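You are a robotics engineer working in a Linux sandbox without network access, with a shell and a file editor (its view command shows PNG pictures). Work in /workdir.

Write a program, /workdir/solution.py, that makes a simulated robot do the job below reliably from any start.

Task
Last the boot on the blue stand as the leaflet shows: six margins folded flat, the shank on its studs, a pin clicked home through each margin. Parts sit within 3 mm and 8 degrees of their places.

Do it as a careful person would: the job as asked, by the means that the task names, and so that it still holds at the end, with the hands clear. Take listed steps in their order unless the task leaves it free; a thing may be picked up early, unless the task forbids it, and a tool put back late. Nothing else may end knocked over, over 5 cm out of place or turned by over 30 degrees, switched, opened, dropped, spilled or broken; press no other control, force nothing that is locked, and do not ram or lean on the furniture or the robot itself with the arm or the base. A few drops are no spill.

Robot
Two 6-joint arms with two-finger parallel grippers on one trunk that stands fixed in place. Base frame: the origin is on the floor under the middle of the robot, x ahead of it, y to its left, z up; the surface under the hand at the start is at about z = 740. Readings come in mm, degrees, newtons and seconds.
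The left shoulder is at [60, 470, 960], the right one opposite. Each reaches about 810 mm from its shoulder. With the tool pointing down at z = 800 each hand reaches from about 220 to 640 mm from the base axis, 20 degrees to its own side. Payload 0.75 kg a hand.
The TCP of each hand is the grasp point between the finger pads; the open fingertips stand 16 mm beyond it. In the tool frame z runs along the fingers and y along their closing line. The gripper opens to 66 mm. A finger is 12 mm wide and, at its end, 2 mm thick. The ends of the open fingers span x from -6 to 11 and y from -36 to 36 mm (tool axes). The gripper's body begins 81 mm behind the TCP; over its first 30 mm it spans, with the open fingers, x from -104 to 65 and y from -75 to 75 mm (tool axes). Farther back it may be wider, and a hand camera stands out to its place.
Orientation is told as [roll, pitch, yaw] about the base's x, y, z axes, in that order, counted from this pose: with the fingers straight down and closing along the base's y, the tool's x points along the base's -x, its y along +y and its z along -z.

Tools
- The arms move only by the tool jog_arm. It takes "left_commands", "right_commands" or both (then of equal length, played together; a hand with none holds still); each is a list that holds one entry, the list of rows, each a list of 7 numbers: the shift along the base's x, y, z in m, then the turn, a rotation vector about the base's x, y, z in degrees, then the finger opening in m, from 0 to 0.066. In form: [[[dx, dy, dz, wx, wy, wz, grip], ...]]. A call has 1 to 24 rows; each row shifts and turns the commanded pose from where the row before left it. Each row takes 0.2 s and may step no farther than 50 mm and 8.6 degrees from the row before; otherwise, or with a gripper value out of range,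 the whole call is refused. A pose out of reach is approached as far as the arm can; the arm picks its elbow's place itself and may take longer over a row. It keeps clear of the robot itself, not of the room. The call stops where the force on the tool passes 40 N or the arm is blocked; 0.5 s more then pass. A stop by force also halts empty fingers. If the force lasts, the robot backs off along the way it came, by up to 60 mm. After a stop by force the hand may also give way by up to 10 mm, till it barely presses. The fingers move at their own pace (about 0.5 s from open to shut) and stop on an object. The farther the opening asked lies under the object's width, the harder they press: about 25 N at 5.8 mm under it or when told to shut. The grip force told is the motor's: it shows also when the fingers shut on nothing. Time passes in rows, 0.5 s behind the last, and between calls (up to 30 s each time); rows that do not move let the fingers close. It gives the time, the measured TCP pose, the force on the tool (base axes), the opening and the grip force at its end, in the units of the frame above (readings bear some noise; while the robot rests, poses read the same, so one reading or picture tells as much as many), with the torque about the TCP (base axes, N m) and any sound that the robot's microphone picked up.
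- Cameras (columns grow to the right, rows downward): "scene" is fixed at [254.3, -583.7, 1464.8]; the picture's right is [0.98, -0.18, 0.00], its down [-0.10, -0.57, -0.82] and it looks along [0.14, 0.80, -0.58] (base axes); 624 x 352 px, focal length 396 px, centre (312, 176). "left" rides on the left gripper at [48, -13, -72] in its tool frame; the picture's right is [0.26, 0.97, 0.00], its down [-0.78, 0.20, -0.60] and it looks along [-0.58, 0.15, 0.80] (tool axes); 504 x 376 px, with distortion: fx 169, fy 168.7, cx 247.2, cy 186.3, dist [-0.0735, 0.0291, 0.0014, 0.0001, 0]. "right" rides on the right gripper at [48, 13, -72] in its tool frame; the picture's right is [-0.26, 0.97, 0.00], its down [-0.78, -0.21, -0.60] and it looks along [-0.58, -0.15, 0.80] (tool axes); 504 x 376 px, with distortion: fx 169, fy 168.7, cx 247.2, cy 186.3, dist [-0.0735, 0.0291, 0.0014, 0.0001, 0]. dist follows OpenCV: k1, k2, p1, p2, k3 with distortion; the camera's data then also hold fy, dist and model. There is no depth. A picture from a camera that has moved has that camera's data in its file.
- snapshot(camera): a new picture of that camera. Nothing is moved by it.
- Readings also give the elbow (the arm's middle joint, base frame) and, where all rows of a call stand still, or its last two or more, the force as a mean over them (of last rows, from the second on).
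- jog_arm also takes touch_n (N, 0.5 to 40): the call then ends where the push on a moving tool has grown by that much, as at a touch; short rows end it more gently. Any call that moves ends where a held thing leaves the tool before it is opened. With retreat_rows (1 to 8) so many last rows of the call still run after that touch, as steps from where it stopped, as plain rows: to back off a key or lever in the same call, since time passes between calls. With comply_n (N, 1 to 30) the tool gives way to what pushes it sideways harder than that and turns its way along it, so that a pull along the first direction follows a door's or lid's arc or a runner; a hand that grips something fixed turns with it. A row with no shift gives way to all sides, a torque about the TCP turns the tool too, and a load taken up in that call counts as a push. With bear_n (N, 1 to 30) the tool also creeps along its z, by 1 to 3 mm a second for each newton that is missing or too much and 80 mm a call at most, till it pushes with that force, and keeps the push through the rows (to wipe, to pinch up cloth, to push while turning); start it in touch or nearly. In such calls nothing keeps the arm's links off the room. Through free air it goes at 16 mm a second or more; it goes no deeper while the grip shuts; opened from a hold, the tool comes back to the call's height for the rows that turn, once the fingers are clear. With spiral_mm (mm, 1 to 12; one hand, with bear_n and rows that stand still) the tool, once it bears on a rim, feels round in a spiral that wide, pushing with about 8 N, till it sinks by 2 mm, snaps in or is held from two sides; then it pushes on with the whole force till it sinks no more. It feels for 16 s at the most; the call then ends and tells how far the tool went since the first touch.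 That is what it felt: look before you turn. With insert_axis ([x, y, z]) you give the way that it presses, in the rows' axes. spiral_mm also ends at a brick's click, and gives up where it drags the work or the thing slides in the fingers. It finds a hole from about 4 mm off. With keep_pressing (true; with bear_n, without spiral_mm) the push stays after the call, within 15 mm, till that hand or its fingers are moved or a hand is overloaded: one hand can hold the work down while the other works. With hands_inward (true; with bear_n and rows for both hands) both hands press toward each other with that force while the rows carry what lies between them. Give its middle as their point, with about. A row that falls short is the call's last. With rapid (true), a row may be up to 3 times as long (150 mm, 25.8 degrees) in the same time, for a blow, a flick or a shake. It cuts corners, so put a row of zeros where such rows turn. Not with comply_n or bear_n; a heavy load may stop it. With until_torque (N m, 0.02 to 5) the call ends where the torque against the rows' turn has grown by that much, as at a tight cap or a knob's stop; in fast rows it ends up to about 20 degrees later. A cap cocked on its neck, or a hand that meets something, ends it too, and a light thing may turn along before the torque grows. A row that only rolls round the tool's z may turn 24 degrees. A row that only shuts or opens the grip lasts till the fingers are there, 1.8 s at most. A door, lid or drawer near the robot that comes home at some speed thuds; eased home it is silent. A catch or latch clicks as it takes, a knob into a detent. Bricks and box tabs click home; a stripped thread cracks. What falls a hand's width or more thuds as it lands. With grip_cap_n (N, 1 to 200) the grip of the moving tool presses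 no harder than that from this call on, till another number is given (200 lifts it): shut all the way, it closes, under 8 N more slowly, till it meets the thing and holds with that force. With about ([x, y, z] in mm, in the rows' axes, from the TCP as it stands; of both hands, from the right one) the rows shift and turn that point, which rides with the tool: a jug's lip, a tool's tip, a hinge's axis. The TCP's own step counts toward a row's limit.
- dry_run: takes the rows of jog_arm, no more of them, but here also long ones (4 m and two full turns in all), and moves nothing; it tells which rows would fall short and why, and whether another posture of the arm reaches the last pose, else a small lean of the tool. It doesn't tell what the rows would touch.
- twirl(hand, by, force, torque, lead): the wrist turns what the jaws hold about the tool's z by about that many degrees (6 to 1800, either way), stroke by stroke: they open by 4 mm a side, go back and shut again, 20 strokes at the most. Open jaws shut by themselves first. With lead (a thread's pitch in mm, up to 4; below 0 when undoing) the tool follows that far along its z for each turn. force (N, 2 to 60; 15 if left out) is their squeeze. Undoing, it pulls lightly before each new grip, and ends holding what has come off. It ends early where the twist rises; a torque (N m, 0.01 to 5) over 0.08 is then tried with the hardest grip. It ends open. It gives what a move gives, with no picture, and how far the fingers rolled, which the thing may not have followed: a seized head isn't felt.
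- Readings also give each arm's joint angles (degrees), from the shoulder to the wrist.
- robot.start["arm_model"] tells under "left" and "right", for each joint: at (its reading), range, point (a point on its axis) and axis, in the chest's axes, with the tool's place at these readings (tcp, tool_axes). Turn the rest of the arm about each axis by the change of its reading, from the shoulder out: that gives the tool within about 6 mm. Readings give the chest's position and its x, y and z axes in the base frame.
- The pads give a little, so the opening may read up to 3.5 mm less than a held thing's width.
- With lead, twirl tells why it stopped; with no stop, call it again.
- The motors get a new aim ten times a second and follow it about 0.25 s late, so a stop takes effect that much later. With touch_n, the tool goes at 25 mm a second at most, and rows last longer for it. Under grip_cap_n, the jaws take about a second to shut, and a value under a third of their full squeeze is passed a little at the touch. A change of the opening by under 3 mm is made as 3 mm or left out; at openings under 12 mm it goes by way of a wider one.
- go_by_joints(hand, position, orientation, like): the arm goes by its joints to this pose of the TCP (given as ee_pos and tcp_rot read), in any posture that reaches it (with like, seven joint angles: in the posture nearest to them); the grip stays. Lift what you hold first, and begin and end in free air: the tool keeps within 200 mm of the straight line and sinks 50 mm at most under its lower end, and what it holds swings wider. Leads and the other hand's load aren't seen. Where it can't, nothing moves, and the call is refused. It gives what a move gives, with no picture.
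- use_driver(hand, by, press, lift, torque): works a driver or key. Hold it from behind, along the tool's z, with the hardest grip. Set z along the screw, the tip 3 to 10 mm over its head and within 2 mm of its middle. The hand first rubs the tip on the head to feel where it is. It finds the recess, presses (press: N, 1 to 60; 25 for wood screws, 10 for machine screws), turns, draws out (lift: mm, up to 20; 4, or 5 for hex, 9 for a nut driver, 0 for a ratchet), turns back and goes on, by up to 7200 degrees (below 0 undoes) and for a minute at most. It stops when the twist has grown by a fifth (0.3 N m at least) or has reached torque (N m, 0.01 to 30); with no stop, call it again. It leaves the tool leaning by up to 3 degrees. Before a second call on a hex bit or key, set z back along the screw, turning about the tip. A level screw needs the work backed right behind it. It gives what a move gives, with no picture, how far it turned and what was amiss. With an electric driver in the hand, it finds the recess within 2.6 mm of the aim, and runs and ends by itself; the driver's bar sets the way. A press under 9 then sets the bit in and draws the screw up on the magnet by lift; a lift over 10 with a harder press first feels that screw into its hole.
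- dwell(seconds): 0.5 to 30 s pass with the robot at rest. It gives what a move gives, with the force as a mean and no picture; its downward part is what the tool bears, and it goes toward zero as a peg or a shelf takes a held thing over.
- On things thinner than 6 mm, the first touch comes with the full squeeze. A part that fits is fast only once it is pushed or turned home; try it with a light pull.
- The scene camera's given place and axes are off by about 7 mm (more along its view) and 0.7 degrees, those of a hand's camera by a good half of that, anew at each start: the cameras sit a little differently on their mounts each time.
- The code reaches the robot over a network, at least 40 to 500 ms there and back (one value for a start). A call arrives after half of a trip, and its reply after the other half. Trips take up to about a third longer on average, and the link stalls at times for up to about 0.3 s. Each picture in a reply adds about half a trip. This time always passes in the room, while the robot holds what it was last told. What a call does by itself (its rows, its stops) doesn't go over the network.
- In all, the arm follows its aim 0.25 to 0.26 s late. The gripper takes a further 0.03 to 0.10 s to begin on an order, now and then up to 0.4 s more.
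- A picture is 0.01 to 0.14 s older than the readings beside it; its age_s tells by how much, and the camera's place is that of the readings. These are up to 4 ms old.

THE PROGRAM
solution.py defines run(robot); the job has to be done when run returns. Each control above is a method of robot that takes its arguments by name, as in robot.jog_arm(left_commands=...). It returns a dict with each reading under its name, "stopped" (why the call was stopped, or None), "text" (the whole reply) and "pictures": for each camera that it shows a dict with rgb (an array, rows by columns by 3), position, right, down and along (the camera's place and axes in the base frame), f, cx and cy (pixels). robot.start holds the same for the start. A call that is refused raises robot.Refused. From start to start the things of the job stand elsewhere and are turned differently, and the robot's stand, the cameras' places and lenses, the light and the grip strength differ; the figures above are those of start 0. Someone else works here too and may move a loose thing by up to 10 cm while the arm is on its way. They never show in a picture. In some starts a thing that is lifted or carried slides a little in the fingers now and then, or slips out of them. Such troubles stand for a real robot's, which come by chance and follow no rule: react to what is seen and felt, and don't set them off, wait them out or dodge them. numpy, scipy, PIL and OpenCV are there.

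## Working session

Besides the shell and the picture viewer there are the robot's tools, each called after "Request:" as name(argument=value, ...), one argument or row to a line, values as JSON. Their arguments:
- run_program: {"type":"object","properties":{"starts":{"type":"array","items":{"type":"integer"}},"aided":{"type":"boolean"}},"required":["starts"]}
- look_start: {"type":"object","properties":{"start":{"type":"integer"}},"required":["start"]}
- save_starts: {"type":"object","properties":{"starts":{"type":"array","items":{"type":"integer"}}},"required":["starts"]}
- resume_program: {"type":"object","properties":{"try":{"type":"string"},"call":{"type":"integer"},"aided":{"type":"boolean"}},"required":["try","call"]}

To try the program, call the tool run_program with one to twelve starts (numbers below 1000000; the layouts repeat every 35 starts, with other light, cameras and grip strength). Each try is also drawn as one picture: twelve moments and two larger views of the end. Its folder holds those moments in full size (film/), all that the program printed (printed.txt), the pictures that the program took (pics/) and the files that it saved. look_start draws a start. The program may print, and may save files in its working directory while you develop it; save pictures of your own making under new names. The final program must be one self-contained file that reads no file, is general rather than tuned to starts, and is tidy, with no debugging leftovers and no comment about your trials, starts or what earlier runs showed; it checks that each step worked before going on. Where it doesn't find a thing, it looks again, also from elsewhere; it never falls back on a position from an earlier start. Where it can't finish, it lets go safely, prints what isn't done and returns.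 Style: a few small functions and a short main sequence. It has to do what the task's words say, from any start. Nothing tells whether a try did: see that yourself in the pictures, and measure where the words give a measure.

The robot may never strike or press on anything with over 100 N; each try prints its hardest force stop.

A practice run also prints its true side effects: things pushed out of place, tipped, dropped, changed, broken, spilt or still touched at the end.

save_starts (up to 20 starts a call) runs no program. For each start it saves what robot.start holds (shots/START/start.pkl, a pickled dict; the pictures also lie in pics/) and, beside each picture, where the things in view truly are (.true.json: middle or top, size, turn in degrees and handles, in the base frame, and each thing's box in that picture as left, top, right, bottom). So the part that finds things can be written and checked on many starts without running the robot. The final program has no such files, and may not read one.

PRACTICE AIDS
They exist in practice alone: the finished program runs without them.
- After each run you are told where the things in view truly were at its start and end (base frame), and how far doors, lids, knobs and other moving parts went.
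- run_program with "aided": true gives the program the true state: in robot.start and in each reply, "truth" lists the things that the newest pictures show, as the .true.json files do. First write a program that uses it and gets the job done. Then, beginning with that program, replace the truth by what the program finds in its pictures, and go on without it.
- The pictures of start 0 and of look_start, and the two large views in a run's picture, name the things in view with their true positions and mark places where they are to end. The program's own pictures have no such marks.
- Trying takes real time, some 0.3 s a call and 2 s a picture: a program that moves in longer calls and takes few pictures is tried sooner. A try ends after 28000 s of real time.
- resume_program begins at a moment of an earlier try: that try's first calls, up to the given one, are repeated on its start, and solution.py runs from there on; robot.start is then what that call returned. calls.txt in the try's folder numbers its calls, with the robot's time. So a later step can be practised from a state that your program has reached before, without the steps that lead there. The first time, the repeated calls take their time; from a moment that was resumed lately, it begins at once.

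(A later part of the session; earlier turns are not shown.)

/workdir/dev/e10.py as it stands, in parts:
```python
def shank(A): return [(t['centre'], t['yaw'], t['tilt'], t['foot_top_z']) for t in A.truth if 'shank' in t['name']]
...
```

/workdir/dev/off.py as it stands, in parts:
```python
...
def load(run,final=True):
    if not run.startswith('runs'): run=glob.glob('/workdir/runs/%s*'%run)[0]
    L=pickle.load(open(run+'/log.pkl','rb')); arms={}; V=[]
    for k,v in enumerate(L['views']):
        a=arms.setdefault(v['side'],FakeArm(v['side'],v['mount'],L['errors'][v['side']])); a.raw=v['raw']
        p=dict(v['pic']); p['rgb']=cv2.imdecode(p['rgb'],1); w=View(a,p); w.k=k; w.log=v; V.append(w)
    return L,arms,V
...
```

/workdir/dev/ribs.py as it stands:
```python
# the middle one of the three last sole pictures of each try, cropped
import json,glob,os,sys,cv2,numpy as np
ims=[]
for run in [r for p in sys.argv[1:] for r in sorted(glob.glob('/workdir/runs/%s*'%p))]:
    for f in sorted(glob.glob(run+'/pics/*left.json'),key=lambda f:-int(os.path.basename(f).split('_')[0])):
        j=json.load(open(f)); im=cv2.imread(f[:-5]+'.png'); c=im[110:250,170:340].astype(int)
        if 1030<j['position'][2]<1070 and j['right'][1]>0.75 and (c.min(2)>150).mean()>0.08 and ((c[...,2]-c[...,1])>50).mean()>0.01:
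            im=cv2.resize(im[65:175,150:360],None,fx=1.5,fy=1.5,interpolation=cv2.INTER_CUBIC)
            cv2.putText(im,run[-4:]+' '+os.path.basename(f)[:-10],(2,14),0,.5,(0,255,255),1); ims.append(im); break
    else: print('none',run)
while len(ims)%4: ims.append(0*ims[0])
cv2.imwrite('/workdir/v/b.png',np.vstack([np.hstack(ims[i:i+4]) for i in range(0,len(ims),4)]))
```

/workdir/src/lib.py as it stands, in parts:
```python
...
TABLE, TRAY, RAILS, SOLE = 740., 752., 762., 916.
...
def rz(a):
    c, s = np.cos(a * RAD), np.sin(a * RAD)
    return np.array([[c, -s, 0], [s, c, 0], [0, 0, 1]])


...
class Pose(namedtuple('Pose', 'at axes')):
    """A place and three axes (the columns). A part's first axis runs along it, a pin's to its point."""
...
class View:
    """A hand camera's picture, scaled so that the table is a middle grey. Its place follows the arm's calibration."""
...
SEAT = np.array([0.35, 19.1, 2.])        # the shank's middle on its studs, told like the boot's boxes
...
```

View /workdir/v/b.png

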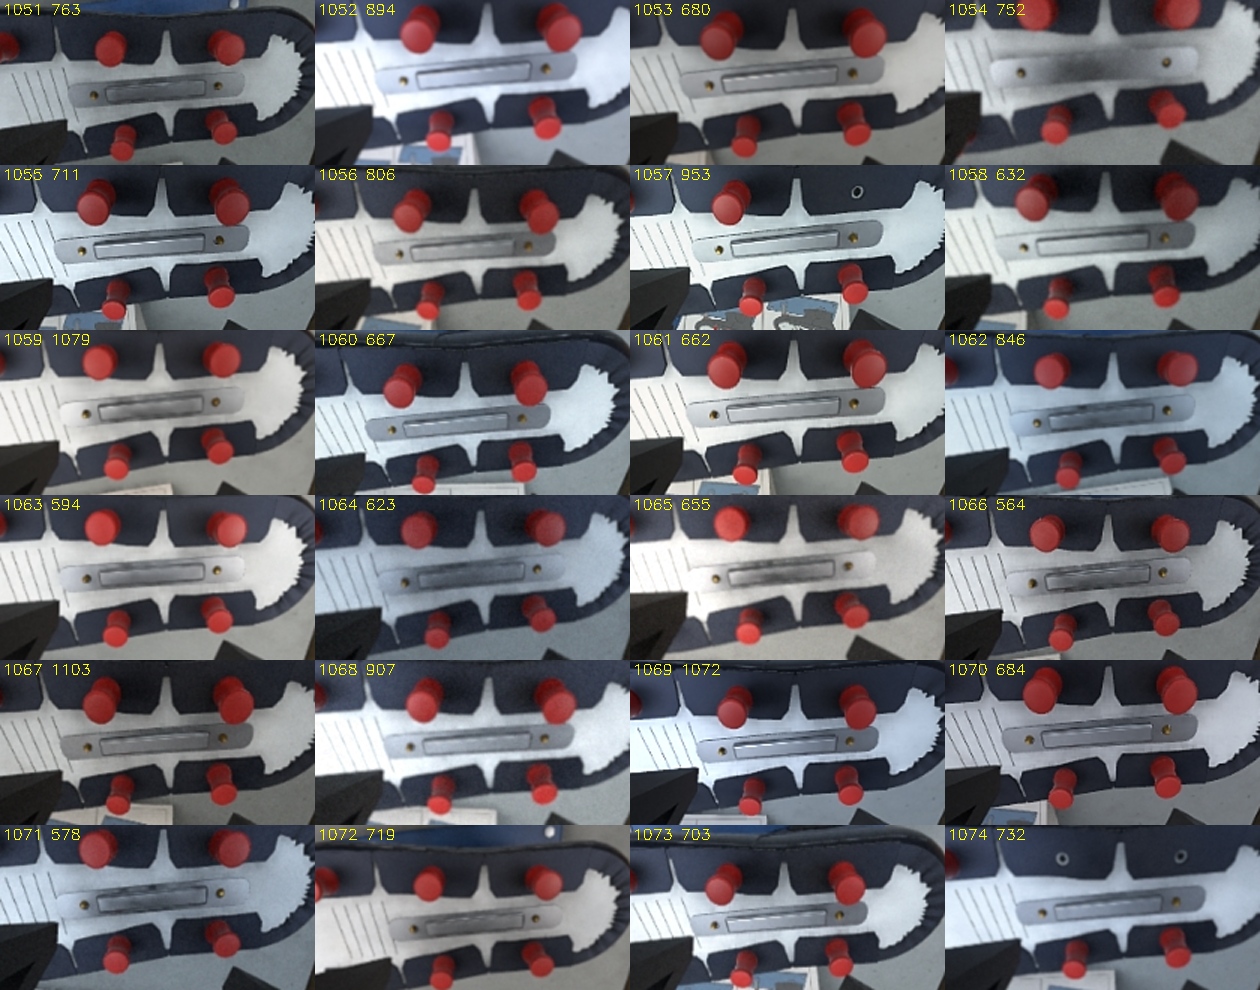

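```bash
cd /workdir && ls -d runs/*start10[1-5]* | sed 's/runs.//; s/_start.*//' | uniq -c; for r in 047_start1044 047_start701 050_start1054; do echo == $r; grep '^\[' runs/$r/printed.txt | sed -n '/locate_shank/,/stud_shows/p' | grep -v 'best_shank\|touch\|survey' | grep 'shank\|caught\|take\|lay' | cut -c1-150; done; cat > dev/h8.py <<'E'
from off import *
for run in sys.argv[1:]:
    L,arms,V=load(run); print('==',run); last=None
    for v in V:
        T=[t for t in v.log['truth'] or [] if 'shank' in t['name']]
        if T:
            s=(tuple(T[0]['centre']),T[0]['yaw'],T[0]['tilt'])
            if s!=last: print(v.k,v.log['call'],v.log['by'],s); last=s
    print([(m['call'],round(m['width'],1)) for a,m in zip(L['moves'],L['moves'][1:]) if m['side']==a['side']=='left' and m['opening']==0==a['opening'] and abs(m['width']-a['width'])>0.25 and a['width']>3])
E
cd dev; python3 h8.py 047_start1044 047_start701 050_start1054 055_start1066
```

```text
      3 030
     12 040
     12 041
      1 042
      2 043
      2 044
     12 045
      3 046
      4 047
      5 048
      9 049
      5 050
      1 052
      1 054
== 047_start1044
[126 222s] locate_shank v30 [443.1  80.9 761. ] y-90 e0 TRUE [443.0, 80.0, 762.0] y-90.0 t0
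[129 230s] spot_shank v31 by [-0.5  0.   0. ]
[143 244s] take left h-90 t15 w11.9 held [ 3.2  0.  13.1] a165 TRUE [443.0, 80.0, 762.0] y-90.0 t0
[146 254s] spot_shank v32 by [-0.5  0.  -0. ]
[161 268s] spot_shank v35 by [-2.5 -0.  -0. ]
[175 280s] spot_shank v38 by [ 1.5 -0.5 -0. ]
[188 292s] spot_shank v41 by [ 5. -0. -0.]
[202 304s] spot_shank v44 by [-3.5  0.5 -0. ]
== 047_start701
[138 272s] locate_shank v30 [396.4  50.5 761. ] y-68 e0 TRUE [400.0, 52.0, 762.0] y-68.0 t0
[140 277s] spot_shank v31 by [0. 0. 0.]
[149 289s] take left h-68 t10 w11.8 held [ 2.7  0.  12.7] a170 TRUE [400.0, 52.0, 762.0] y-68.0 t0
[152 299s] spot_shank v32 by [-0.5 -0.5  0. ]
[166 315s] spot_shank v35 by [-0.5 -0.  -0. ]
[182 333s] spot_shank v38 by [ 1. -0. -0.]
[194 346s] spot_shank v41 by [0. 0. 0.]
[211 366s] spot_shank v44 by [ 0.5 -0.  -0. ]
[225 382s] spot_shank v47 by [-0.  1. -0.]
== 050_start1054
[156 309s] locate_shank v33 [491.5 -25.6 762. ] y-90 e0 TRUE [493.0, -20.0, 762.0] y-90.0 t0
[160 323s] spot_shank v34 by [-0.  -0.5  0. ]
[175 340s] take left h-76 t25 w12.1 held [ 4.  0. 16.] a155 TRUE [493.0, -20.0, 762.0] y-90.0 t0
[177 345s] spot_shank v35 by [ 9.  0. -0.]
[185 355s] shank_sinks False 5.2 at [ 1.3 -0.4]
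[192 363s] shank_sinks False 4.8 at [ 0.1 -0.9]
[201 374s] shank_sinks True 0.6 at [-3.9  2.2]
[204 378s] caught False at [ -6.3 -10.    1.4]
[206 381s]   TROUBLE in set_shank the shank has slipped
[218 407s] lay_down left h61 t25 [348.8 231.1 742. ] y60 e0
[254 495s] locate_shank v50 [345.  225.6 743. ] y-118 e0 TRUE [343.0, 230.0, 742.0] y63.0 t0
[256 498s] spot_shank v51 by [ 0.  -0.5  0. ]
[265 510s] take left h62 t15 w11.7 held [ 2.5 -0.  15.4] a-15 TRUE [343.0, 230.0, 742.0] y63.0 t0
[268 521s] spot_shank v52 by [ 0.5  0.5 -0. ]
[276 530s] shank_sinks True 0.7 at [ 0.3 -0. ]
[279 534s] caught True at [0.7 0.8 0.4]
== 047_start1044
0 3 find_boot<calibrate_on_boot ((443.0, 80.0, 762.0), -90.0, 0)
32 146 look_at_hold<trial ((413.0, 344.0, 950.0), 91.0, 1)
33 154 true_shank<trial ((413.0, 344.0, 920.0), 90.0, 0)
35 161 look_at_hold<trial ((412.0, 344.0, 925.0), 90.0, 0)
36 168 true_shank<trial ((413.0, 351.0, 924.0), 91.0, 0)
37 172 true_shank<trial ((415.0, 363.0, 923.0), 91.0, 6)
38 175 look_at_hold<trial ((415.0, 363.0, 929.0), 91.0, 5)
39 181 true_shank<trial ((413.0, 343.0, 921.0), 90.0, 4)
40 185 true_shank<trial ((413.0, 344.0, 921.0), 90.0, 3)
41 188 look_at_hold<trial ((413.0, 344.0, 927.0), 90.0, 3)
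42 195 true_shank<trial ((416.0, 340.0, 924.0), 90.0, 8)
43 199 true_shank<trial ((418.0, 348.0, 923.0), 91.0, 24)
44 202 look_at_hold<trial ((418.0, 349.0, 930.0), 91.0, 24)
45 214 true_shank<trial ((413.0, 345.0, 928.0), 90.0, 89)
46 218 true_shank<trial ((413.0, 351.0, 928.0), 90.0, 88)
[(193, 11.5), (197, 11.2), (210, 10.4), (212, 4.0)]
== 047_start701
0 3 find_boot<calibrate_on_boot ((400.0, 52.0, 762.0), -68.0, 0)
32 152 look_at_hold<trial ((464.0, 291.0, 947.0), 90.0, 2)
33 159 true_shank<trial ((463.0, 294.0, 922.0), 90.0, 2)
34 163 true_shank<trial ((463.0, 294.0, 922.0), 90.0, 1)
35 166 look_at_hold<trial ((463.0, 294.0, 927.0), 89.0, 2)
36 175 true_shank<trial ((463.0, 297.0, 924.0), 90.0, 0)
37 179 true_shank<trial ((462.0, 295.0, 924.0), 89.0, 0)
38 182 look_at_hold<trial ((461.0, 296.0, 932.0), 90.0, 0)
39 187 true_shank<trial ((463.0, 290.0, 924.0), 90.0, 0)
40 191 true_shank<trial ((463.0, 294.0, 923.0), 90.0, 0)
41 194 look_at_hold<trial ((463.0, 294.0, 929.0), 90.0, 0)
42 204 true_shank<trial ((466.0, 293.0, 924.0), 90.0, 5)
43 208 true_shank<trial ((468.0, 295.0, 924.0), 90.0, 13)
44 211 look_at_hold<trial ((469.0, 295.0, 930.0), 90.0, 13)
45 218 true_shank<trial ((462.0, 294.0, 925.0), 90.0, 22)
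46 222 true_shank<trial ((466.0, 302.0, 926.0), 90.0, 34)
47 225 look_at_hold<trial ((467.0, 302.0, 933.0), 90.0, 36)
48 234 true_shank<trial ((464.0, 294.0, 926.0), 89.0, 38)
49 238 true_shank<trial ((469.0, 299.0, 926.0), 88.0, 38)
[(207, 11.4), (210, 11.8), (219, 10.6), (223, 10.3), (239, 3.8)]
== 050_start1054
0 3 find_boot<calibrate_on_boot ((493.0, -20.0, 762.0), -90.0, 0)
35 177 look_at_hold<seek ((464.0, 238.0, 950.0), -87.0, 2)
36 222 look<boot_views ((343.0, 230.0, 742.0), 63.0, 0)
52 268 look_at_hold<seek ((464.0, 242.0, 944.0), -90.0, 1)
53 294 look<boot_views ((464.0, 244.0, 919.0), -90.0, 0)
[(184, 11.7), (185, 12.1), (186, 11.7), (200, 10.9), (204, 10.5), (547, 10.1), (548, 10.5)]
== 055_start1066
0 3 find_boot<calibrate_on_boot ((478.0, 6.0, 762.0), -91.0, 0)
71 275 look_at_hold<seek ((414.0, 245.0, 947.0), 90.0, 2)
72 306 look_at_hold<seek ((414.0, 245.0, 932.0), 90.0, 0)
73 343 look<boot_views ((294.0, 96.0, 742.0), 81.0, 180)
89 389 look_at_hold<seek ((414.0, 242.0, 945.0), 90.0, 180)
90 414 look<boot_views ((413.0, 243.0, 919.0), 90.0, 180)
114 592 look<locate_pin ((417.0, 243.0, 920.0), 95.0, 169)
138 796 look<boot_views ((412.0, 242.0, 921.0), 83.0, 166)
[(322, 10.5), (324, 3.8)]
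```

```bash
cd /workdir && python3 dev/ribs.py 040 041 045 && cd dev && cat > h9.py <<'E'
# collect pictures of the shank with its true place in the calibrated frame
from off import *
import os
out=[]
for run in sorted(glob.glob('/workdir/runs/0[2-5]*')):
    if not os.path.exists(run+'/log.pkl'): continue
    try: L,arms,V=load(run.split('/')[-1])
    except Exception: continue
    if 'boot' not in L or not L['start']: continue
    boot=Pose(*L['boot']); M=[t['centre'] for t in L['start'] if 'near waist' in t['name']]
    if not M: continue
    seat=np.array([M[0][0]+33.7,M[0][1]+19.7,0])
    for v in V:
        T=[t for t in v.log['truth'] or [] if 'shank' in t['name']]
        if not T or v.log['side']!='left': continue
        c=np.array(T[0]['centre'],float); by=v.log['by']
        if by.startswith('look_at_hold') and c[2]>920 and T[0]['tilt']<8 or 'boot_views' in by and c[2]>915:
            p=boot(np.r_[(c-seat)[:2]+SEAT[:2],c[2]-SOLE-1]); P=Pose(p,boot.axes@rz(90+(T[0]['yaw']%180-90)))
            w=View.__new__(View); w.__dict__.update(v.__dict__); w.rgb=np.float16(v.rgb); w.log=dict(by=by,truth=T,run=run[-14:],pins=sum(abs(t['centre'][2]-923)<3 for t in v.log['truth'] if 'lasting pin' in t['name']))
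            if by.startswith('look_at_hold') or run[-3:]<'999' and run.split('/')[-1][:3]>='046': out.append((w,tuple(P)))
print(len(out),sum(w.log['by'].startswith('look_at') for w,_ in out)); pickle.dump(out,open('/tmp/shank.pkl','wb'))
E
timeout 570 python3 h9.py
```

```text
none /workdir/runs/045_start1040
none /workdir/runs/045_start1049
477 255
```

View /workdir/v/b.png

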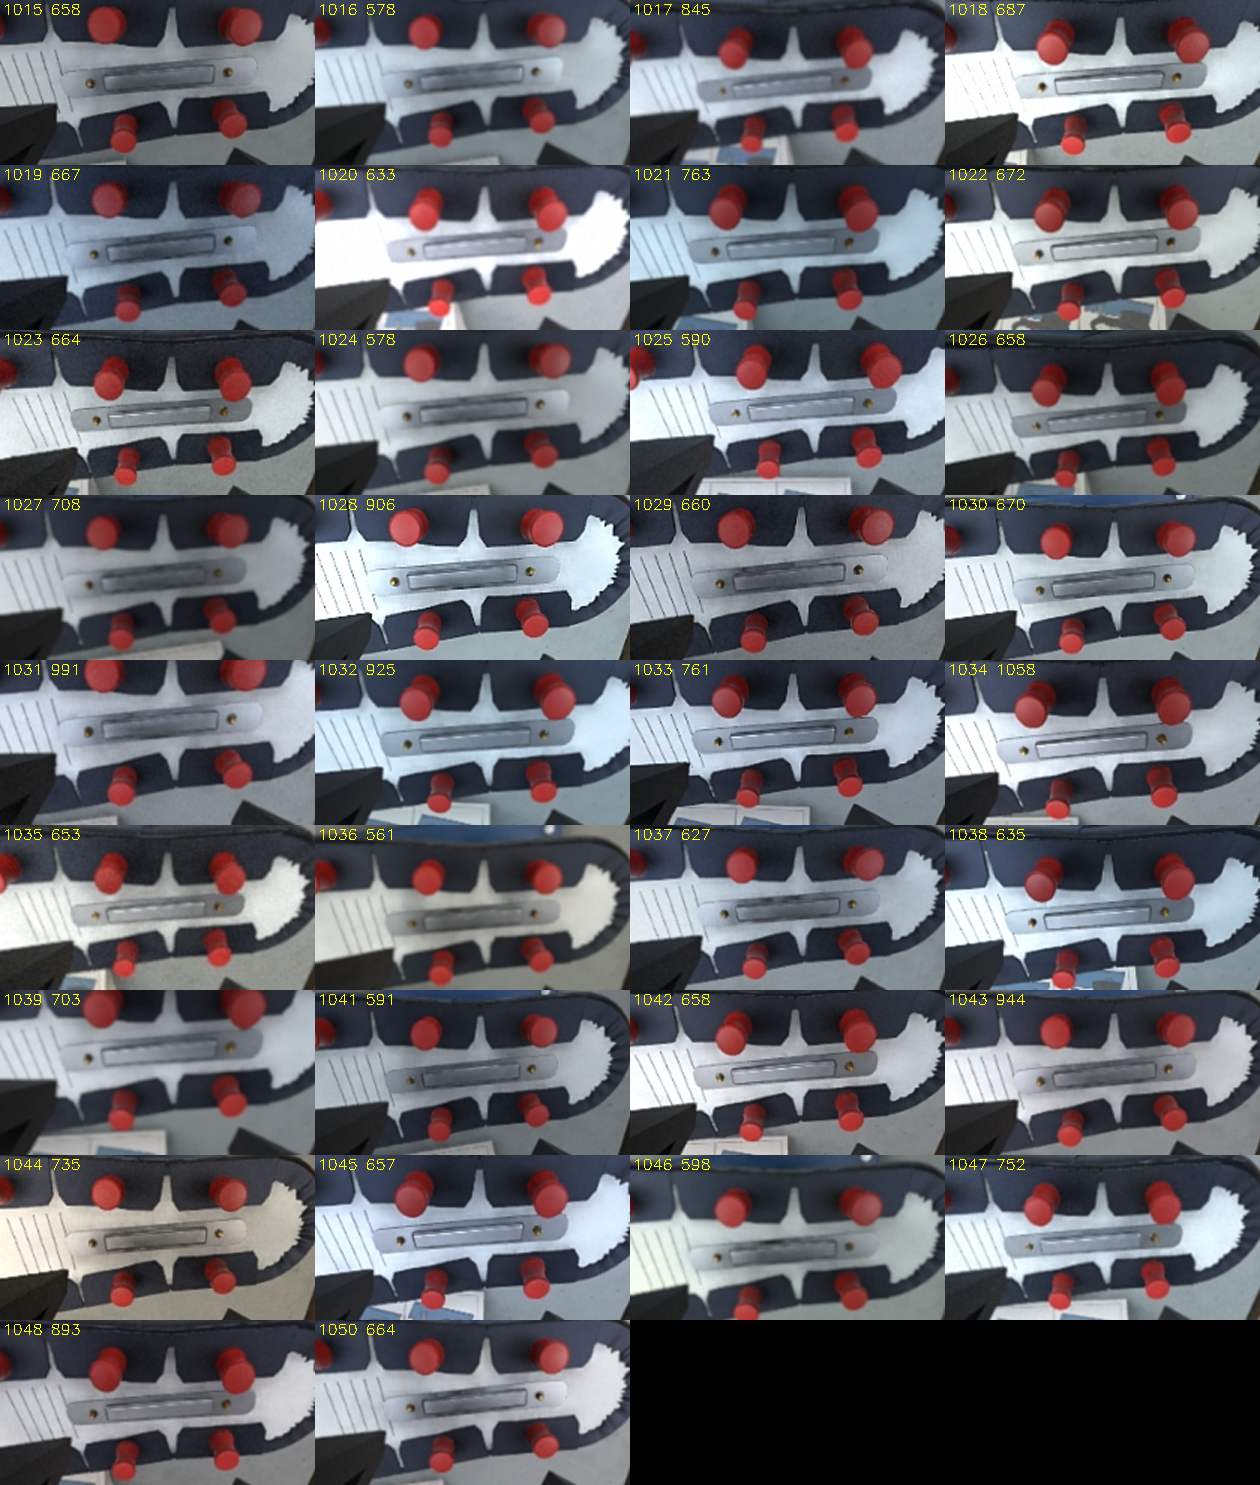

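```bash
cd /workdir && ls && wc -l src/*.py && cat mk.sh && cat src/p7_job.py
```

```text
dev
final_v1.py
final_v2.py
final_v3.py
mk.sh
mont.py
pics
runs
shots
solution.py
src
src_v1
src_v10
src_v2
src_v3
src_v4
src_v5
src_v6
src_v7
src_v8_before_click
src_v9
start0
tab.py
up.py
v
    38 src/dbg.py
  1771 src/lib.py
   292 src/p1_arm.py
   181 src/p2_room.py
   203 src/p3_see.py
   152 src/p4_cal.py
   228 src/p5_find.py
   408 src/p6_handle.py
   307 src/p7_job.py
    15 src/t1.py
    36 src/t10.py
    84 src/t2.py
    21 src/t3.py
    23 src/t4.py
     4 src/t5.py
    33 src/t6.py
     6 src/t7.py
    25 src/t8.py
     1 src/t9.py
  3828 total
#!/bin/sh
cd /workdir && cat src/p[0-9]*.py > src/lib.py && cat src/lib.py src/dbg.py "$@" > solution.py && python -c "import ast;ast.parse(open('solution.py').read())"
# ---------------------------------------------------------------- the steps of the job

# Where each margin is folded: on its hinge and beside its eyelet, in which a fingertip would catch.
HINGES = np.array([[-39.4, -43, 2], [-34.6, 10, 2], [-31.8, 43, 2], [38.6, -43, 2], [35, 10, 2], [32.4, 43, 2]])


def shut_fingers_over(room, places):
    """Bring the left hand's shut fingers over the first of these places. Gives tool axes that suit them all."""
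    arm, distance = room.left, room.obstacles(but=places[-1])
    _, axes = cheapest(((sum(strain(arm, placed(TIP, at + 28 * UP, attitude(heading, tilt)), distance, 0) for at in places)
                         + ((tilt - 12) / 12) ** 2 + (heading / 60) ** 2, attitude(heading, tilt))
                        for heading, tilt in product(range(-90, 46, 15), range(5, 36, 10))),
                       'the left hand does not reach the sole')
    over = placed(TIP, places[0] + 28 * UP, axes)
    if arm.opening == 0 and norm(arm.tool.at - over.at) < 130 and norm(rotvec(arm.tool.axes @ axes.T)) < 20:
        arm.glide(over, step=15)
    else:
        travel(arm, room, over)
        arm.grip(0)
    arm.settle(over, within=1.5)
    return axes


def fold(room, k):
    """Sweep a margin over with the shut fingers and press it down. True if it then lies low."""
    arm, inward = room.left, np.array([-np.sign(HINGES[k, 0]), 0, 0])
    outside, over, down = (room.boot(HINGES[k] + ahead * inward + height * UP)
                           for ahead, height in ((-15, 10), (6, 10), (12, 5)))
    axes = shut_fingers_over(room, [outside, down])
    tip = corner(arm.tool)
    arm.glide(placed(TIP, outside, axes), step=4)
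    arm.glide(placed(TIP, over, axes), step=4, touching=True)
    arm.glide(placed(tip, down, axes), step=4, touching=True)
    arm.touch(tip)
    arm.press(-14 * UP, tip)
    height = arm.tool(tip)[2] - SOLE
    arm.rise(36)
    return height < 5


def covered(room, view, k):
    """Whether a margin covers the white insole to both sides of its hole."""
    grey = view.colours(room.boot(np.array([[DOTS[k] + [0, y, 2] for y in (-12, -8, 8, 12)],
                                            [[x, y, 0] for x in (-8, 8) for y in (-88, -80)]]))).mean(2)
    return np.median(grey[0]) < 0.6 * np.median(grey[1])


def fold_side(room, margins):
    for _ in range(3):
        low = [fold(room, k) for k in margins]
        view = look(room.left, room, room.boot([0, -10, 0]), 150, held_like(-80, 10), 15)
        margins = [k for k, flat in zip(margins, low) if not (flat and covered(room, view, k))]
        if not margins:
            return
    raise Trouble('a margin will not lie flat')


def seek(room, clear, sinks):
    """Carry the held part to its berth and set it down from this height, at the likeliest spot left, till it sinks.
    A shank that keeps going low without being caught sits too high in the fingers."""
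    arm = room.left
    _, berth = easiest_berth(room, arm.kind, arm.held)
    home, drift, uncaught = berth(arm.held.at), np.zeros(3), 0
    spots = level_grid(ORIGIN, (10, 5), 0.5).reshape(-1, 3)
    odds = (1 + norm(spots / [3.5, 2, 1]) ** 2) ** -2.5
    spots = spots @ rz(bearing(berth.axes[:, 1]) - 90).T
    travel(arm, room, berth.moved((clear + 20) * UP))
    for count in range(20):
        if count % 4 == 0:
            look_at_hold(arm)
        point = arm.held(arm.kind.ends[1] * (arm.kind is PIN))
        hole = placed(arm.held.at, home, berth.axes)(point)
        spot = spots[((norm(spots[:, None] - spots) < 1.6) @ odds).argmax()]
        over = placed(point, hole + spot - drift + (clear + 2) * UP, berth.axes)
        arm.glide(over.moved(UP), step=4)
        arm.settle(over, point, 0.7)
        if norm(arm.tool(point) - over(point)) > 5:
            raise Trouble('the %s is held up over its place' % arm.kind.name)
        arm.glide(placed(point, over(point) - 5 * UP, arm.tool.axes), step=2, touching=True)
        sunk = sinks(arm, point, hole[2])
        landed = (arm.tool(point) - hole) * [1, 1, 0]
        if sunk and (arm.kind is PIN or caught(arm)):
            return
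        odds, drift = odds * (1 - 0.9 * np.exp(-(norm(spots - landed) / 1.8) ** 4)), drift + (landed - spot).clip(-2, 2) / 2
        arm.rise(7)
        check_hold(arm)
        uncaught += sunk
        if uncaught > 2:
            break
    raise Trouble('the %s does not go in' % arm.kind.name)


def shank_sinks(arm, point, seat):
    return arm.touch(point, 5.) - seat < 3.8


def caught(arm):
    """Whether the studs hold the shank. On their tips it can be pushed to and fro."""
    along, places = arm.tool.axes @ arm.held.axes[:, 0], []
    for way in (1, -1, 1):
        arm.press(5 * way * along - 4 * UP, arm.held.at, ahead=1.)
        places.append(arm.tool(arm.held.at) @ along)
    return np.ptp(places) < 3


def push_straight(arm, point, axis, force):
    """Push down with a point of the tool, and steer it back to an upright axis: a pin that cocks in its hole jams."""
    aside = (axis - arm.tool(point)) * [1, 1, 0]
    arm.press(force * (aside / 28 - UP), point, aside=aside)


def click_in(arm, point, axis, least, floor=-np.inf):
    """Push a pin harder and harder and rock it round its axis. True once it has clicked or, since a click may go
    unheard, once it stands straight under a full push with the point of the tool below `floor`."""
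    pushes = [(force, ORIGIN) for force in range(least, 25, 3)]
    pushes += [(force, 2 * rz(way + 15 * force)[:, 0]) for force in (24, 27) for way in (0, 180, 90, 270)]
    for force, aside in pushes:
        push_straight(arm, point, axis + aside, force)
        if arm.clicked:
            arm.press(-min(force, 21) * UP, point)
            return True
        at = arm.tool(point)
        if arm.stopped or norm(at - axis) > 10:
            break
        if force >= 24 and norm((at - axis)[:2]) < 3 and floor - 4 < at[2] < floor:
            return True
    return False


def pin_sinks(arm, point, home):
    """Push harder while the pin's point is deeper than it could be beside the hole. A slide in the grip is allowed for."""
    start = arm.tool(point)
    for force, deep in ((6, 9.8), (9, 9.8), (12, 6.3)):
        arm.press(-force * UP, point)
        if arm.clicked:
            break
        if force == 12:
            arm.relax()
            look_at_hold(arm)
        at = arm.tool(arm.held(PIN.ends[1]))
        if at[2] - home > deep or norm((at - start)[:2]) > 4.5:
            return False
    if click_in(arm, point, arm.tool(point), 15):
        return True
    arm.relax()
    look_at_hold(arm)
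    return arm.tool(arm.held(PIN.ends[1]))[2] - home < 6.3


def finger_on(room, at):
    """Rest the lower corner of the shut fingers on something whose top is at this place. Gives that corner."""
    arm = room.left
    axes = shut_fingers_over(room, [at])
    tip = corner(arm.tool)
    arm.glide(placed(tip, at + 6 * UP, axes))
    arm.settle(placed(tip, at + 6 * UP, axes), tip)
    arm.touch(tip)
    return tip


def press_on(room, at, force):
    room.left.press(-force * UP, finger_on(room, at))
    room.left.rise()


def stud_shows(view, at):
    """Whether the brass of a stud stands out from the steel round this place."""
    patches = (view.colours(level_grid(at, half, 0.5)) for half in ((1.5, 1.5), (5, 7)))
    stud, ground = ((patch[..., :2].mean(2) - patch[..., 2]) / (patch.mean(2) + 30) for patch in patches)
    return stud.max() - np.median(ground) > 0.1


def set_shank(room):
    fetch(room, SHANK, locate_shank(room, room.shank))
    seek(room, 7, shank_sinks)
    let_go(room.left, 7)
    press_on(room, room.boot(SEAT + 3 * UP), 10)
    views = list(boot_views(room))
    seat = Pose(room.boot(SEAT), room.boot.axes @ rz(-90))
    score, _ = best_shank(views, seat, (2.5, 2), 0.5, range(2), range(-2, 3, 2))
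    studded = all(any(stud_shows(view, room.boot(stud + 2 * UP)) for view in views) for stud in DOTS[7:])
    if score < 1.6 or not studded:
        raise Trouble('the shank is not on its studs')
    room.seated = True


def next_pin(room):
    """The pose of the pin to go for. One left on the sole comes first; those on the block, which may shift, come last.
    One that has twice been gone for in vain is swept to open ground."""
    def tries(pin):
        return sum(norm(pin - tried) < 15 for tried in room.tried)
    if not room.pins:
        raise Trouble('no more pins are to be seen')
    at = min(room.pins, key=lambda pin: (pin[2] < SOLE, tries(pin), pin[2] > TRAY - 1, pin[0]))
    room.tried.append(at)
    if tries(at) % 3 == 0 and at[2] < RAILS - 5:
        sweep(room, at)
        raise Trouble('a pin has been swept to open ground')
    return locate_pin(room, at)


def stands_over(pin, home):
    return upright(pin) and norm((pin.at - home)[:2]) < 5 and abs(pin.at[2] - home[2]) < 9


def push_in(room, pin):
    """Fetch a pin and push it into the next hole."""
    fetch(room, PIN, pin)
    room.left.clicked = False
    seek(room, 11.5, pin_sinks)
    let_go(room.left)


def press_home(room, home):
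    """Press on a pin that stands in its hole, till it is home."""
    arm, top = room.left, home + 12 * UP
    room.pins.append(home + 3 * UP)
    if not stands_over(locate_pin(room, room.pins[-1]), home):
        raise Trouble('the pin does not stand in its hole')
    done = click_in(arm, finger_on(room, top), top, 6, floor=home[2] + 10.6)
    arm.rise()
    if not done:
        raise Trouble('the pin has not clicked')


def set_pin(room):
    hole, pin = next_hole(room), next_pin(room)
    home = room.boot(DOTS[hole] + HOME * UP)
    if not stands_over(pin, home):
        push_in(room, pin)
    if not room.left.clicked:
        press_home(room, home)
    room.pins = [pin for pin in room.pins if norm(pin - home) > 14]
    room.pinned.append(hole)
    room.left.clicked = False


def inspect(room):
    """Look at the finished work, and press again on a pin that stands high."""
    seen = triangulate(list(boot_views(room)))
    for hole in room.pinned:
        home = room.boot(DOTS[hole] + HOME * UP)
        pin = min(seen, key=lambda at: norm(at - home), default=ORIGIN)
        if norm(pin - home) > 12:
            print('the pin in hole %d has clicked, but the last look does not show it' % (hole + 1))
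        elif pin[2] - home[2] > 2.5:
            press_on(room, home + 12 * UP, 18)


def prepare(room):
    survey(room, calibrate(room))


def free_hands(room):
    """Lay down whatever is held and take the hands away."""
    for arm in room.arms:
        arm.relax()
        if joints_for(arm.shoulder, arm.tool.moved(HOVER)) is not None:
            arm.glide(arm.tool.moved(HOVER))
    for arm in room.arms:
        if arm.held:
            lay_down(arm, room)
        park(arm, room)


def persist(step, room, *details, attempts=8):
    """Do a step; when it goes wrong, free the hands, look round and begin it again."""
    for attempt in range(1, attempts + 1):
        try:
            if attempt > 1:
                room.rounds += 1
                free_hands(room)
                if room.shank:
                    look_round(room)
            return step(room, *details)
        except Trouble as trouble:
            print('%s, attempt %d: %s' % (step.__name__, attempt, trouble))
            if attempt == attempts:
                raise


def left_to_do(room):
    steps_left = {'folding the margins': not room.folded, 'the shank': not room.seated,
                  '%d of the pins' % (6 - len(room.pinned)): len(room.pinned) < 6, 'putting the block back': room.block_home}
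    return [step for step, left in steps_left.items() if left]


def run(robot):
    room = Room(robot)
    try:
        persist(prepare, room, attempts=3)
        persist(fold_side, room, [0, 1, 2])
        persist(fold_side, room, [3, 4, 5])
        room.folded = True
        persist(gather, room, attempts=13)
        persist(set_shank, room)
        for _ in range(6):
            persist(set_pin, room, attempts=12)
        inspect(room)
        if room.block_home:
            persist(return_block, room, attempts=2)
    except Exception as trouble:
        print('Stopped: %s. Not done: %s.' % (trouble, ', '.join(left_to_do(room)) or 'the last check'))
    try:
        persist(free_hands, room, attempts=3)
    except (Trouble, robot.Refused) as trouble:
        print('The hands are not parked, as %s.' % trouble)
```

```bash
cd /workdir && cat src/p5_find.py
```

```text
# ---------------------------------------------------------------- finding the parts

# Places on the table, told from the boot, with the hand's heading and tilt for a wide look at them.
OVERVIEWS = {'left': [(100, -90, -80, 20), (-120, 80, -40, 0), (-120, -60, -10, 0), (-130, -200, -70, 0), (20, -300, -40, 20),
                      (-60, -370, -10, 20)],
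             'right': [(-110, -380, 10, 0), (40, -340, 40, 15), (-100, -220, 70, 10), (90, -200, 70, 30)]}
RIMS = np.array([[x, 5.7 * np.cos(a * RAD), 5.7 * np.sin(a * RAD)] for x in (-9.6, 9.6) for a in range(0, 360, 15)])
SPOKES = np.array([rz(a)[:2, 0] for a in range(0, 360, 20)]).T
SQUARE = np.array([rz(a)[:2, 0] / np.abs(rz(a)[:2, 0]).max() for a in range(0, 360, 6)])


def overviews(arm, room):
    swing = np.sin(np.array([1.3, 2.2, 4.1]) * room.rounds)
    for x, y, heading, tilt in OVERVIEWS[arm.side]:
        target = room.boot([x + 30 * swing[0], y + 50 * swing[1], TABLE - SOLE])
        yield look(arm, room, target, 290, held_like(heading + 25 * swing[2], tilt), 35)


def loose_pins(room, views):
    """The places of the pins that are in no hole of the boot, the surest first."""
    def loose(at):
        x, y, _ = room.boot.inverse()(at)
        return -240 < x < 240 and -560 < y < 260 and all(norm(at - room.boot(DOTS[k] + 13 * UP)) > 10 for k in room.pinned)
    return [at for at in triangulate(views) if loose(at)][:6 - len(room.pinned)]


def blob_at(view, point, within):
    """The red patch nearest to the line of sight to a pin, in a list of one or none."""
    camera = view.camera()

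    def miss(blob):
        return norm(np.cross(point - camera.at, unit(camera.axes @ blob.ray)))
    return sorted((blob for blob in red_blobs(view) if miss(blob) < within and pin_sized(blob, point)), key=miss)[:1]


def outline_miss(blob, pin):
    """How a patch differs from the outline of this pin's head: by a shift at a depth of 1, and in shape, in pixels."""
    miss = (blob.outline @ SPOKES).max(0) - (blob.view.flat(pin(RIMS)) @ SPOKES).max(0)
    shift = SPOKES @ miss * 2 / len(miss)
    return shift, (miss - shift @ SPOKES - 0.9 * miss.mean()) * blob.view.lens[0, 0]


def in_tray(pin):
    """Whether a pin lies in the block's tray, whose wall hides its lower side and leaves the fingers little room."""
    return -1 < pin.at[2] - TRAY < 6 and abs(pin.axes[2, 0]) < 0.3


def fit_pin(blobs, at):
    """The pose of the pin's head that fits these patches best, and how many pixels it misses their shape by."""
    def pose(x):
        return Pose(x[:3], rz(x[3]) @ ry(x[4]))

    def misses(x):
        shifts, shapes = zip(*(outline_miss(blob, pose(x)) for blob in blobs))
        return np.r_[np.ravel(shapes), np.ravel(shifts) * 250, (x[:3] - at) / 20, np.sin(2 * x[4] * RAD) * 2]
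    fits = [optimize.least_squares(misses, np.r_[at, start], loss='soft_l1', f_scale=0.5, x_scale=[1, 1, 1, 5, 5], ftol=1e-4,
                                   max_nfev=30) for start in ((0, 0), (45, 0), (90, 0), (135, 0), (0, 85))]
    fit = min(fits, key=lambda fit: fit.cost)
    pin = pose(fit.x)
    if in_tray(pin):
        pin = pose(np.r_[fit.x[:2], TRAY, fit.x[3], 0])
    elif abs(pin.axes[2, 0]) < 0.15:
        pin = pose(np.r_[fit.x[:4], 0])
    return pin, np.abs(fit.fun[:len(blobs) * SPOKES.shape[1]]).mean()


def shaft(view, pin):
    """How plainly a thin bright or dark line stands out from the head along its first axis."""
    sight = unit(pin.at - view.camera().at)
    away = pin.axes[:, 0] @ sight
    hidden = 11.5 + 6 * max(away, 0) / np.sqrt(1.001 - away ** 2)
    if hidden > 17 or away < -0.75:
        return 0.
    line = pin(np.outer(np.linspace(hidden, 19, 8), [1, 0, 0]))
    strip = view.colours(line + np.arange(-4, 4.1, 0.5)[:, None, None] * unit(np.cross(pin.axes[:, 0], sight)))
    shade = np.log(strip.mean((1, 2)) + 20)
    steps_up = np.array([shade[5:-5] - shade[:-10], shade[5:-5] - shade[10:]])
    return max(0., steps_up.min(0).max(), (-steps_up).min(0).max())


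def spot_pin(view, pin, axes):
    """The pin's pose as this one picture corrects it, along the first two of these axes."""
    plane = Pose(pin.at, axes)
    eye, rims = plane.inverse()(view.camera().at), (plane.inverse() * pin)(RIMS)
    shadow = (rims + (rims - eye) * rims[:, 2:] / (eye[2] - rims[:, 2:]))[:, 1::-1]
    pattern = cv2.fillConvexPoly(np.zeros((241, 241), np.float32), cv2.convexHull(np.int32(4 * shadow + 120.5)), 1)
    pattern -= cv2.blur(pattern, (21, 21))
    colours = view.colours(plane(level_grid(ORIGIN, (38, 38), 0.25)))
    red = (redness(colours) / (colours[..., 0] + 20)).clip(0, 0.6)
    _, score, _, (column, row) = cv2.minMaxLoc(cv2.matchTemplate(red, pattern, cv2.TM_CCORR))
    if score < 0.03 * np.abs(pattern).sum() or min(row, column, 64 - row, 64 - column) < 2:
        raise Trouble('the pin is not where it was')
    return Pose(plane([row / 4 - 8, column / 4 - 8, 0]), pin.axes)


def block_outline(grow):
    """Points round the block's foot and round its top."""
    x, y = (SQUARE * [52 + grow, 75 + grow] + [0, -45]).T
    return np.vstack([np.c_[x, y, np.full(len(x), -22)], np.c_[x, y, np.where(y < -48, -2, -16)]])


def woodiness(colours):
    return (-np.diff(colours).max(-1) / (colours[..., 0] + 20) / 0.15).clip(0, 1)


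def spot_block(room, views, guess):
    """Note the block's pose as these pictures correct a guess, if they show enough of its outline."""
    seen = guess
    for step in (6, 2, 0.7):
        poses = [seen * Pose(step * np.array([x, y, 0]), rz(0.6 * step * spin))
                 for x, y, spin in product(range(-4, 5), repeat=3)]
        inner, outer = (np.array([pose(outline) for pose in poses]) for outline in map(block_outline, (-step - 1, step + 1)))
        scores = np.mean([woodiness(view.colours(inner)) - woodiness(view.colours(outer)) for view in views], (0, 2))
        seen = poses[scores.argmax()]
    room.block = seen if scores.max() > 0.18 else room.block or guess


def nearer_arm(room, at):
    """The arm that gets the easier close look at a place; the left one if there is little in it."""
    return min(room.arms, key=lambda arm: viewpoint(arm, room, at, 115, from_above(at, []), 15)[0] + 2 * (arm is room.right))


def locate_pin(room, at):
    """Look at a pin from near till its pose is plain, and which end is its point."""
    arm, views, blobs = nearer_arm(room, at), [], []
    for _ in range(5):
        views.append(look(arm, room, at, 115, from_above(at, views), 15))
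        blobs += blob_at(views[-1], at, 12)
        if len(views) - len(blobs) > 1:
            break
        if len(blobs) > 1:
            pin, miss = fit_pin(blobs, at)
            ways = [pin, pin * Pose(ORIGIN, rz(180))]
            ahead, behind = (sum(shaft(blob.view, way) for blob in blobs) + 0.2 * (way.axes[2, 0] < -0.8) for way in ways)
            if miss < 1 and abs(ahead - behind) > 0.12 / (len(blobs) - 1) + 0.3 * min(ahead, behind):
                if room.block:
                    spot_block(room, views, room.block)
                return ways[int(behind > ahead)]
    raise Trouble('a pin is not plain to see')


def edge_field(views, plane, half, cell):
    """The edges that these pictures show on a plane (strength by cos and sin of twice their angle), and the tint."""
    grid, total, weights = plane(level_grid(ORIGIN, half, cell)), 0, 1e-12
    for view in views:
        image = np.sqrt(view.colours(grid))
        slope = ((cv2.Sobel(image, -1, 0, 1) + 1j * cv2.Sobel(image, -1, 1, 0)) ** 2).sum(2) / (8 * cell) ** 2
        edge = slope / (np.abs(slope) + 0.25 * np.sqrt(np.abs(slope)) + 1e-9)
        lit = cv2.blur(image.max(2), (int(20 / cell) | 1,) * 2).clip(0, 10)
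        weight = (lit ** 6 / norm(grid - view.camera().at) ** 3)[..., None]
        total = total + weight * np.dstack([edge.real, edge.imag, np.ptp(image, axis=2) / (image.max(2) + 1)])
        weights = weights + weight
    return np.float32(total / (weights + 0.002))


def shank_score(field, cell):
    """How plainly a shank shows at each cell of an edge field, lying along its rows' direction."""
    def mean(layer, x, y, length, width):
        blurred = cv2.blur(layer, (int(width / cell) | 1, int(length / cell) | 1))
        return cv2.warpAffine(blurred, np.float32([[1, 0, -y / cell], [0, 1, -x / cell]]), blurred.shape[::-1])
    crosswise, tint = field
    sides = [-mean(crosswise, x, y, 40, 0) for x in (-22, 22) for y in (-6.5, 6.5)]
    caps = [mean(crosswise, x, 0, 0, 7) for x in (-47.6, 47.6)]
    holes = [mean(crosswise, x, 0, 0, 2) for x in (-35.6, -31.4, 31.4, 35.6)]
    beyond = [-mean(crosswise, x, y, 8, 0) for x in (-55, 55) for y in (-6.5, 6.5)]
    score = np.mean(sides, 0) + np.min(sides, 0) + np.mean(caps, 0) + np.mean(holes, 0) - np.mean(beyond, 0).clip(0)
    return score * (1 - 3 * mean(tint, 0, 0, 84, 8)).clip(0)


def best_shank(views, plane, reach, cell, rises=(0,), spins=(0,)):
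    """The score and the pose of the likeliest shank within reach of a plane's middle, at these heights and turns."""
    half, options = cell * np.ceil((norm(np.array(reach)) + 64) / cell), []
    places = level_grid(ORIGIN, (half, half), cell)
    for rise in rises:
        field = edge_field(views, plane.moved(rise * UP), (half, half), cell)
        for spin in spins:
            spun = places @ rz(spin).T
            turned = cv2.remap(field, *np.float32((spun[..., 1::-1] + half) / cell).transpose(2, 0, 1), cv2.INTER_LINEAR)
            score = shank_score((turned[..., :2] @ np.float32(rz(2 * spin)[:2, 0]), turned[..., 2]), cell)
            score *= (np.abs(spun[..., :2]) <= reach).all(2)
            options.append((score.max(), plane.moved(rise * UP) * Pose(spun.reshape(-1, 3)[score.argmax()], rz(spin))))
    return max(options, key=lambda option: option[0])


def spot_shank(view, shank, axes):
    """The shank's pose as this one picture corrects it. In the fingers it may show too faintly for that."""
    score, seen = best_shank([view], Pose(shank.at, axes), (9, 4), 0.5)
    if score < 0.6 and not view.arm.held:
        raise Trouble('the shank is not where it was')
    return seen if score > 1.2 else shank


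def locate_shank(room, shank):
    """Look at the shank from near, for its exact pose."""
    arm, views = nearer_arm(room, shank.at), []
    for _ in range(2):
        views.append(look(arm, room, shank.at, 125, from_above(shank.at, views), 15))
    _, shank = best_shank(views, shank, (15, 15), 1., range(-4, 5, 2), range(-12, 13, 2))
    score, shank = best_shank(views, shank, (3, 3), 0.5, range(-2, 3), np.arange(-2, 2.1, 0.5))
    if score < 1.1:
        raise Trouble('the shank is not plain to see')
    return shank


def boot_views(room):
    for heading, tilt in ((-80, 5), (-10, 10), (-45, 35)):
        yield look(room.left, room, room.boot([0, 5, 0]), 140, held_like(heading, tilt), 15)


def survey(room, views):
    """Note where the loose pins lie, and the shank unless it is seated: on its rails, the table or the sole.
    On the sole it has to show more plainly, since the margins' edges look like it."""
    room.pins = loose_pins(room, views)
    if not room.seated:
        places = [([0, -130, RAILS - SOLE], (200, 330)), ([0, -130, TABLE + 2 - SOLE], (200, 360)), ([0, 0, 5], (30, 70))]
        found = [best_shank(views, Pose(room.boot(at), np.eye(3)), reach, 2., spins=range(-177, 0, 6)) for at, reach in places]
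        score, room.shank = max(found, key=lambda option: option[0] - 0.15 * (option[1].at[2] > SOLE))
        if score > 0.65 and abs(room.shank.at[2] - RAILS) < 1:
            spot_block(room, views, room.shank)
    if room.block:
        spot_block(room, views, room.block)


def look_round(room):
    """Survey the table anew, from other places than the last time."""
    survey(room, [*boot_views(room), *overviews(room.left, room), *overviews(room.right, room)])
```

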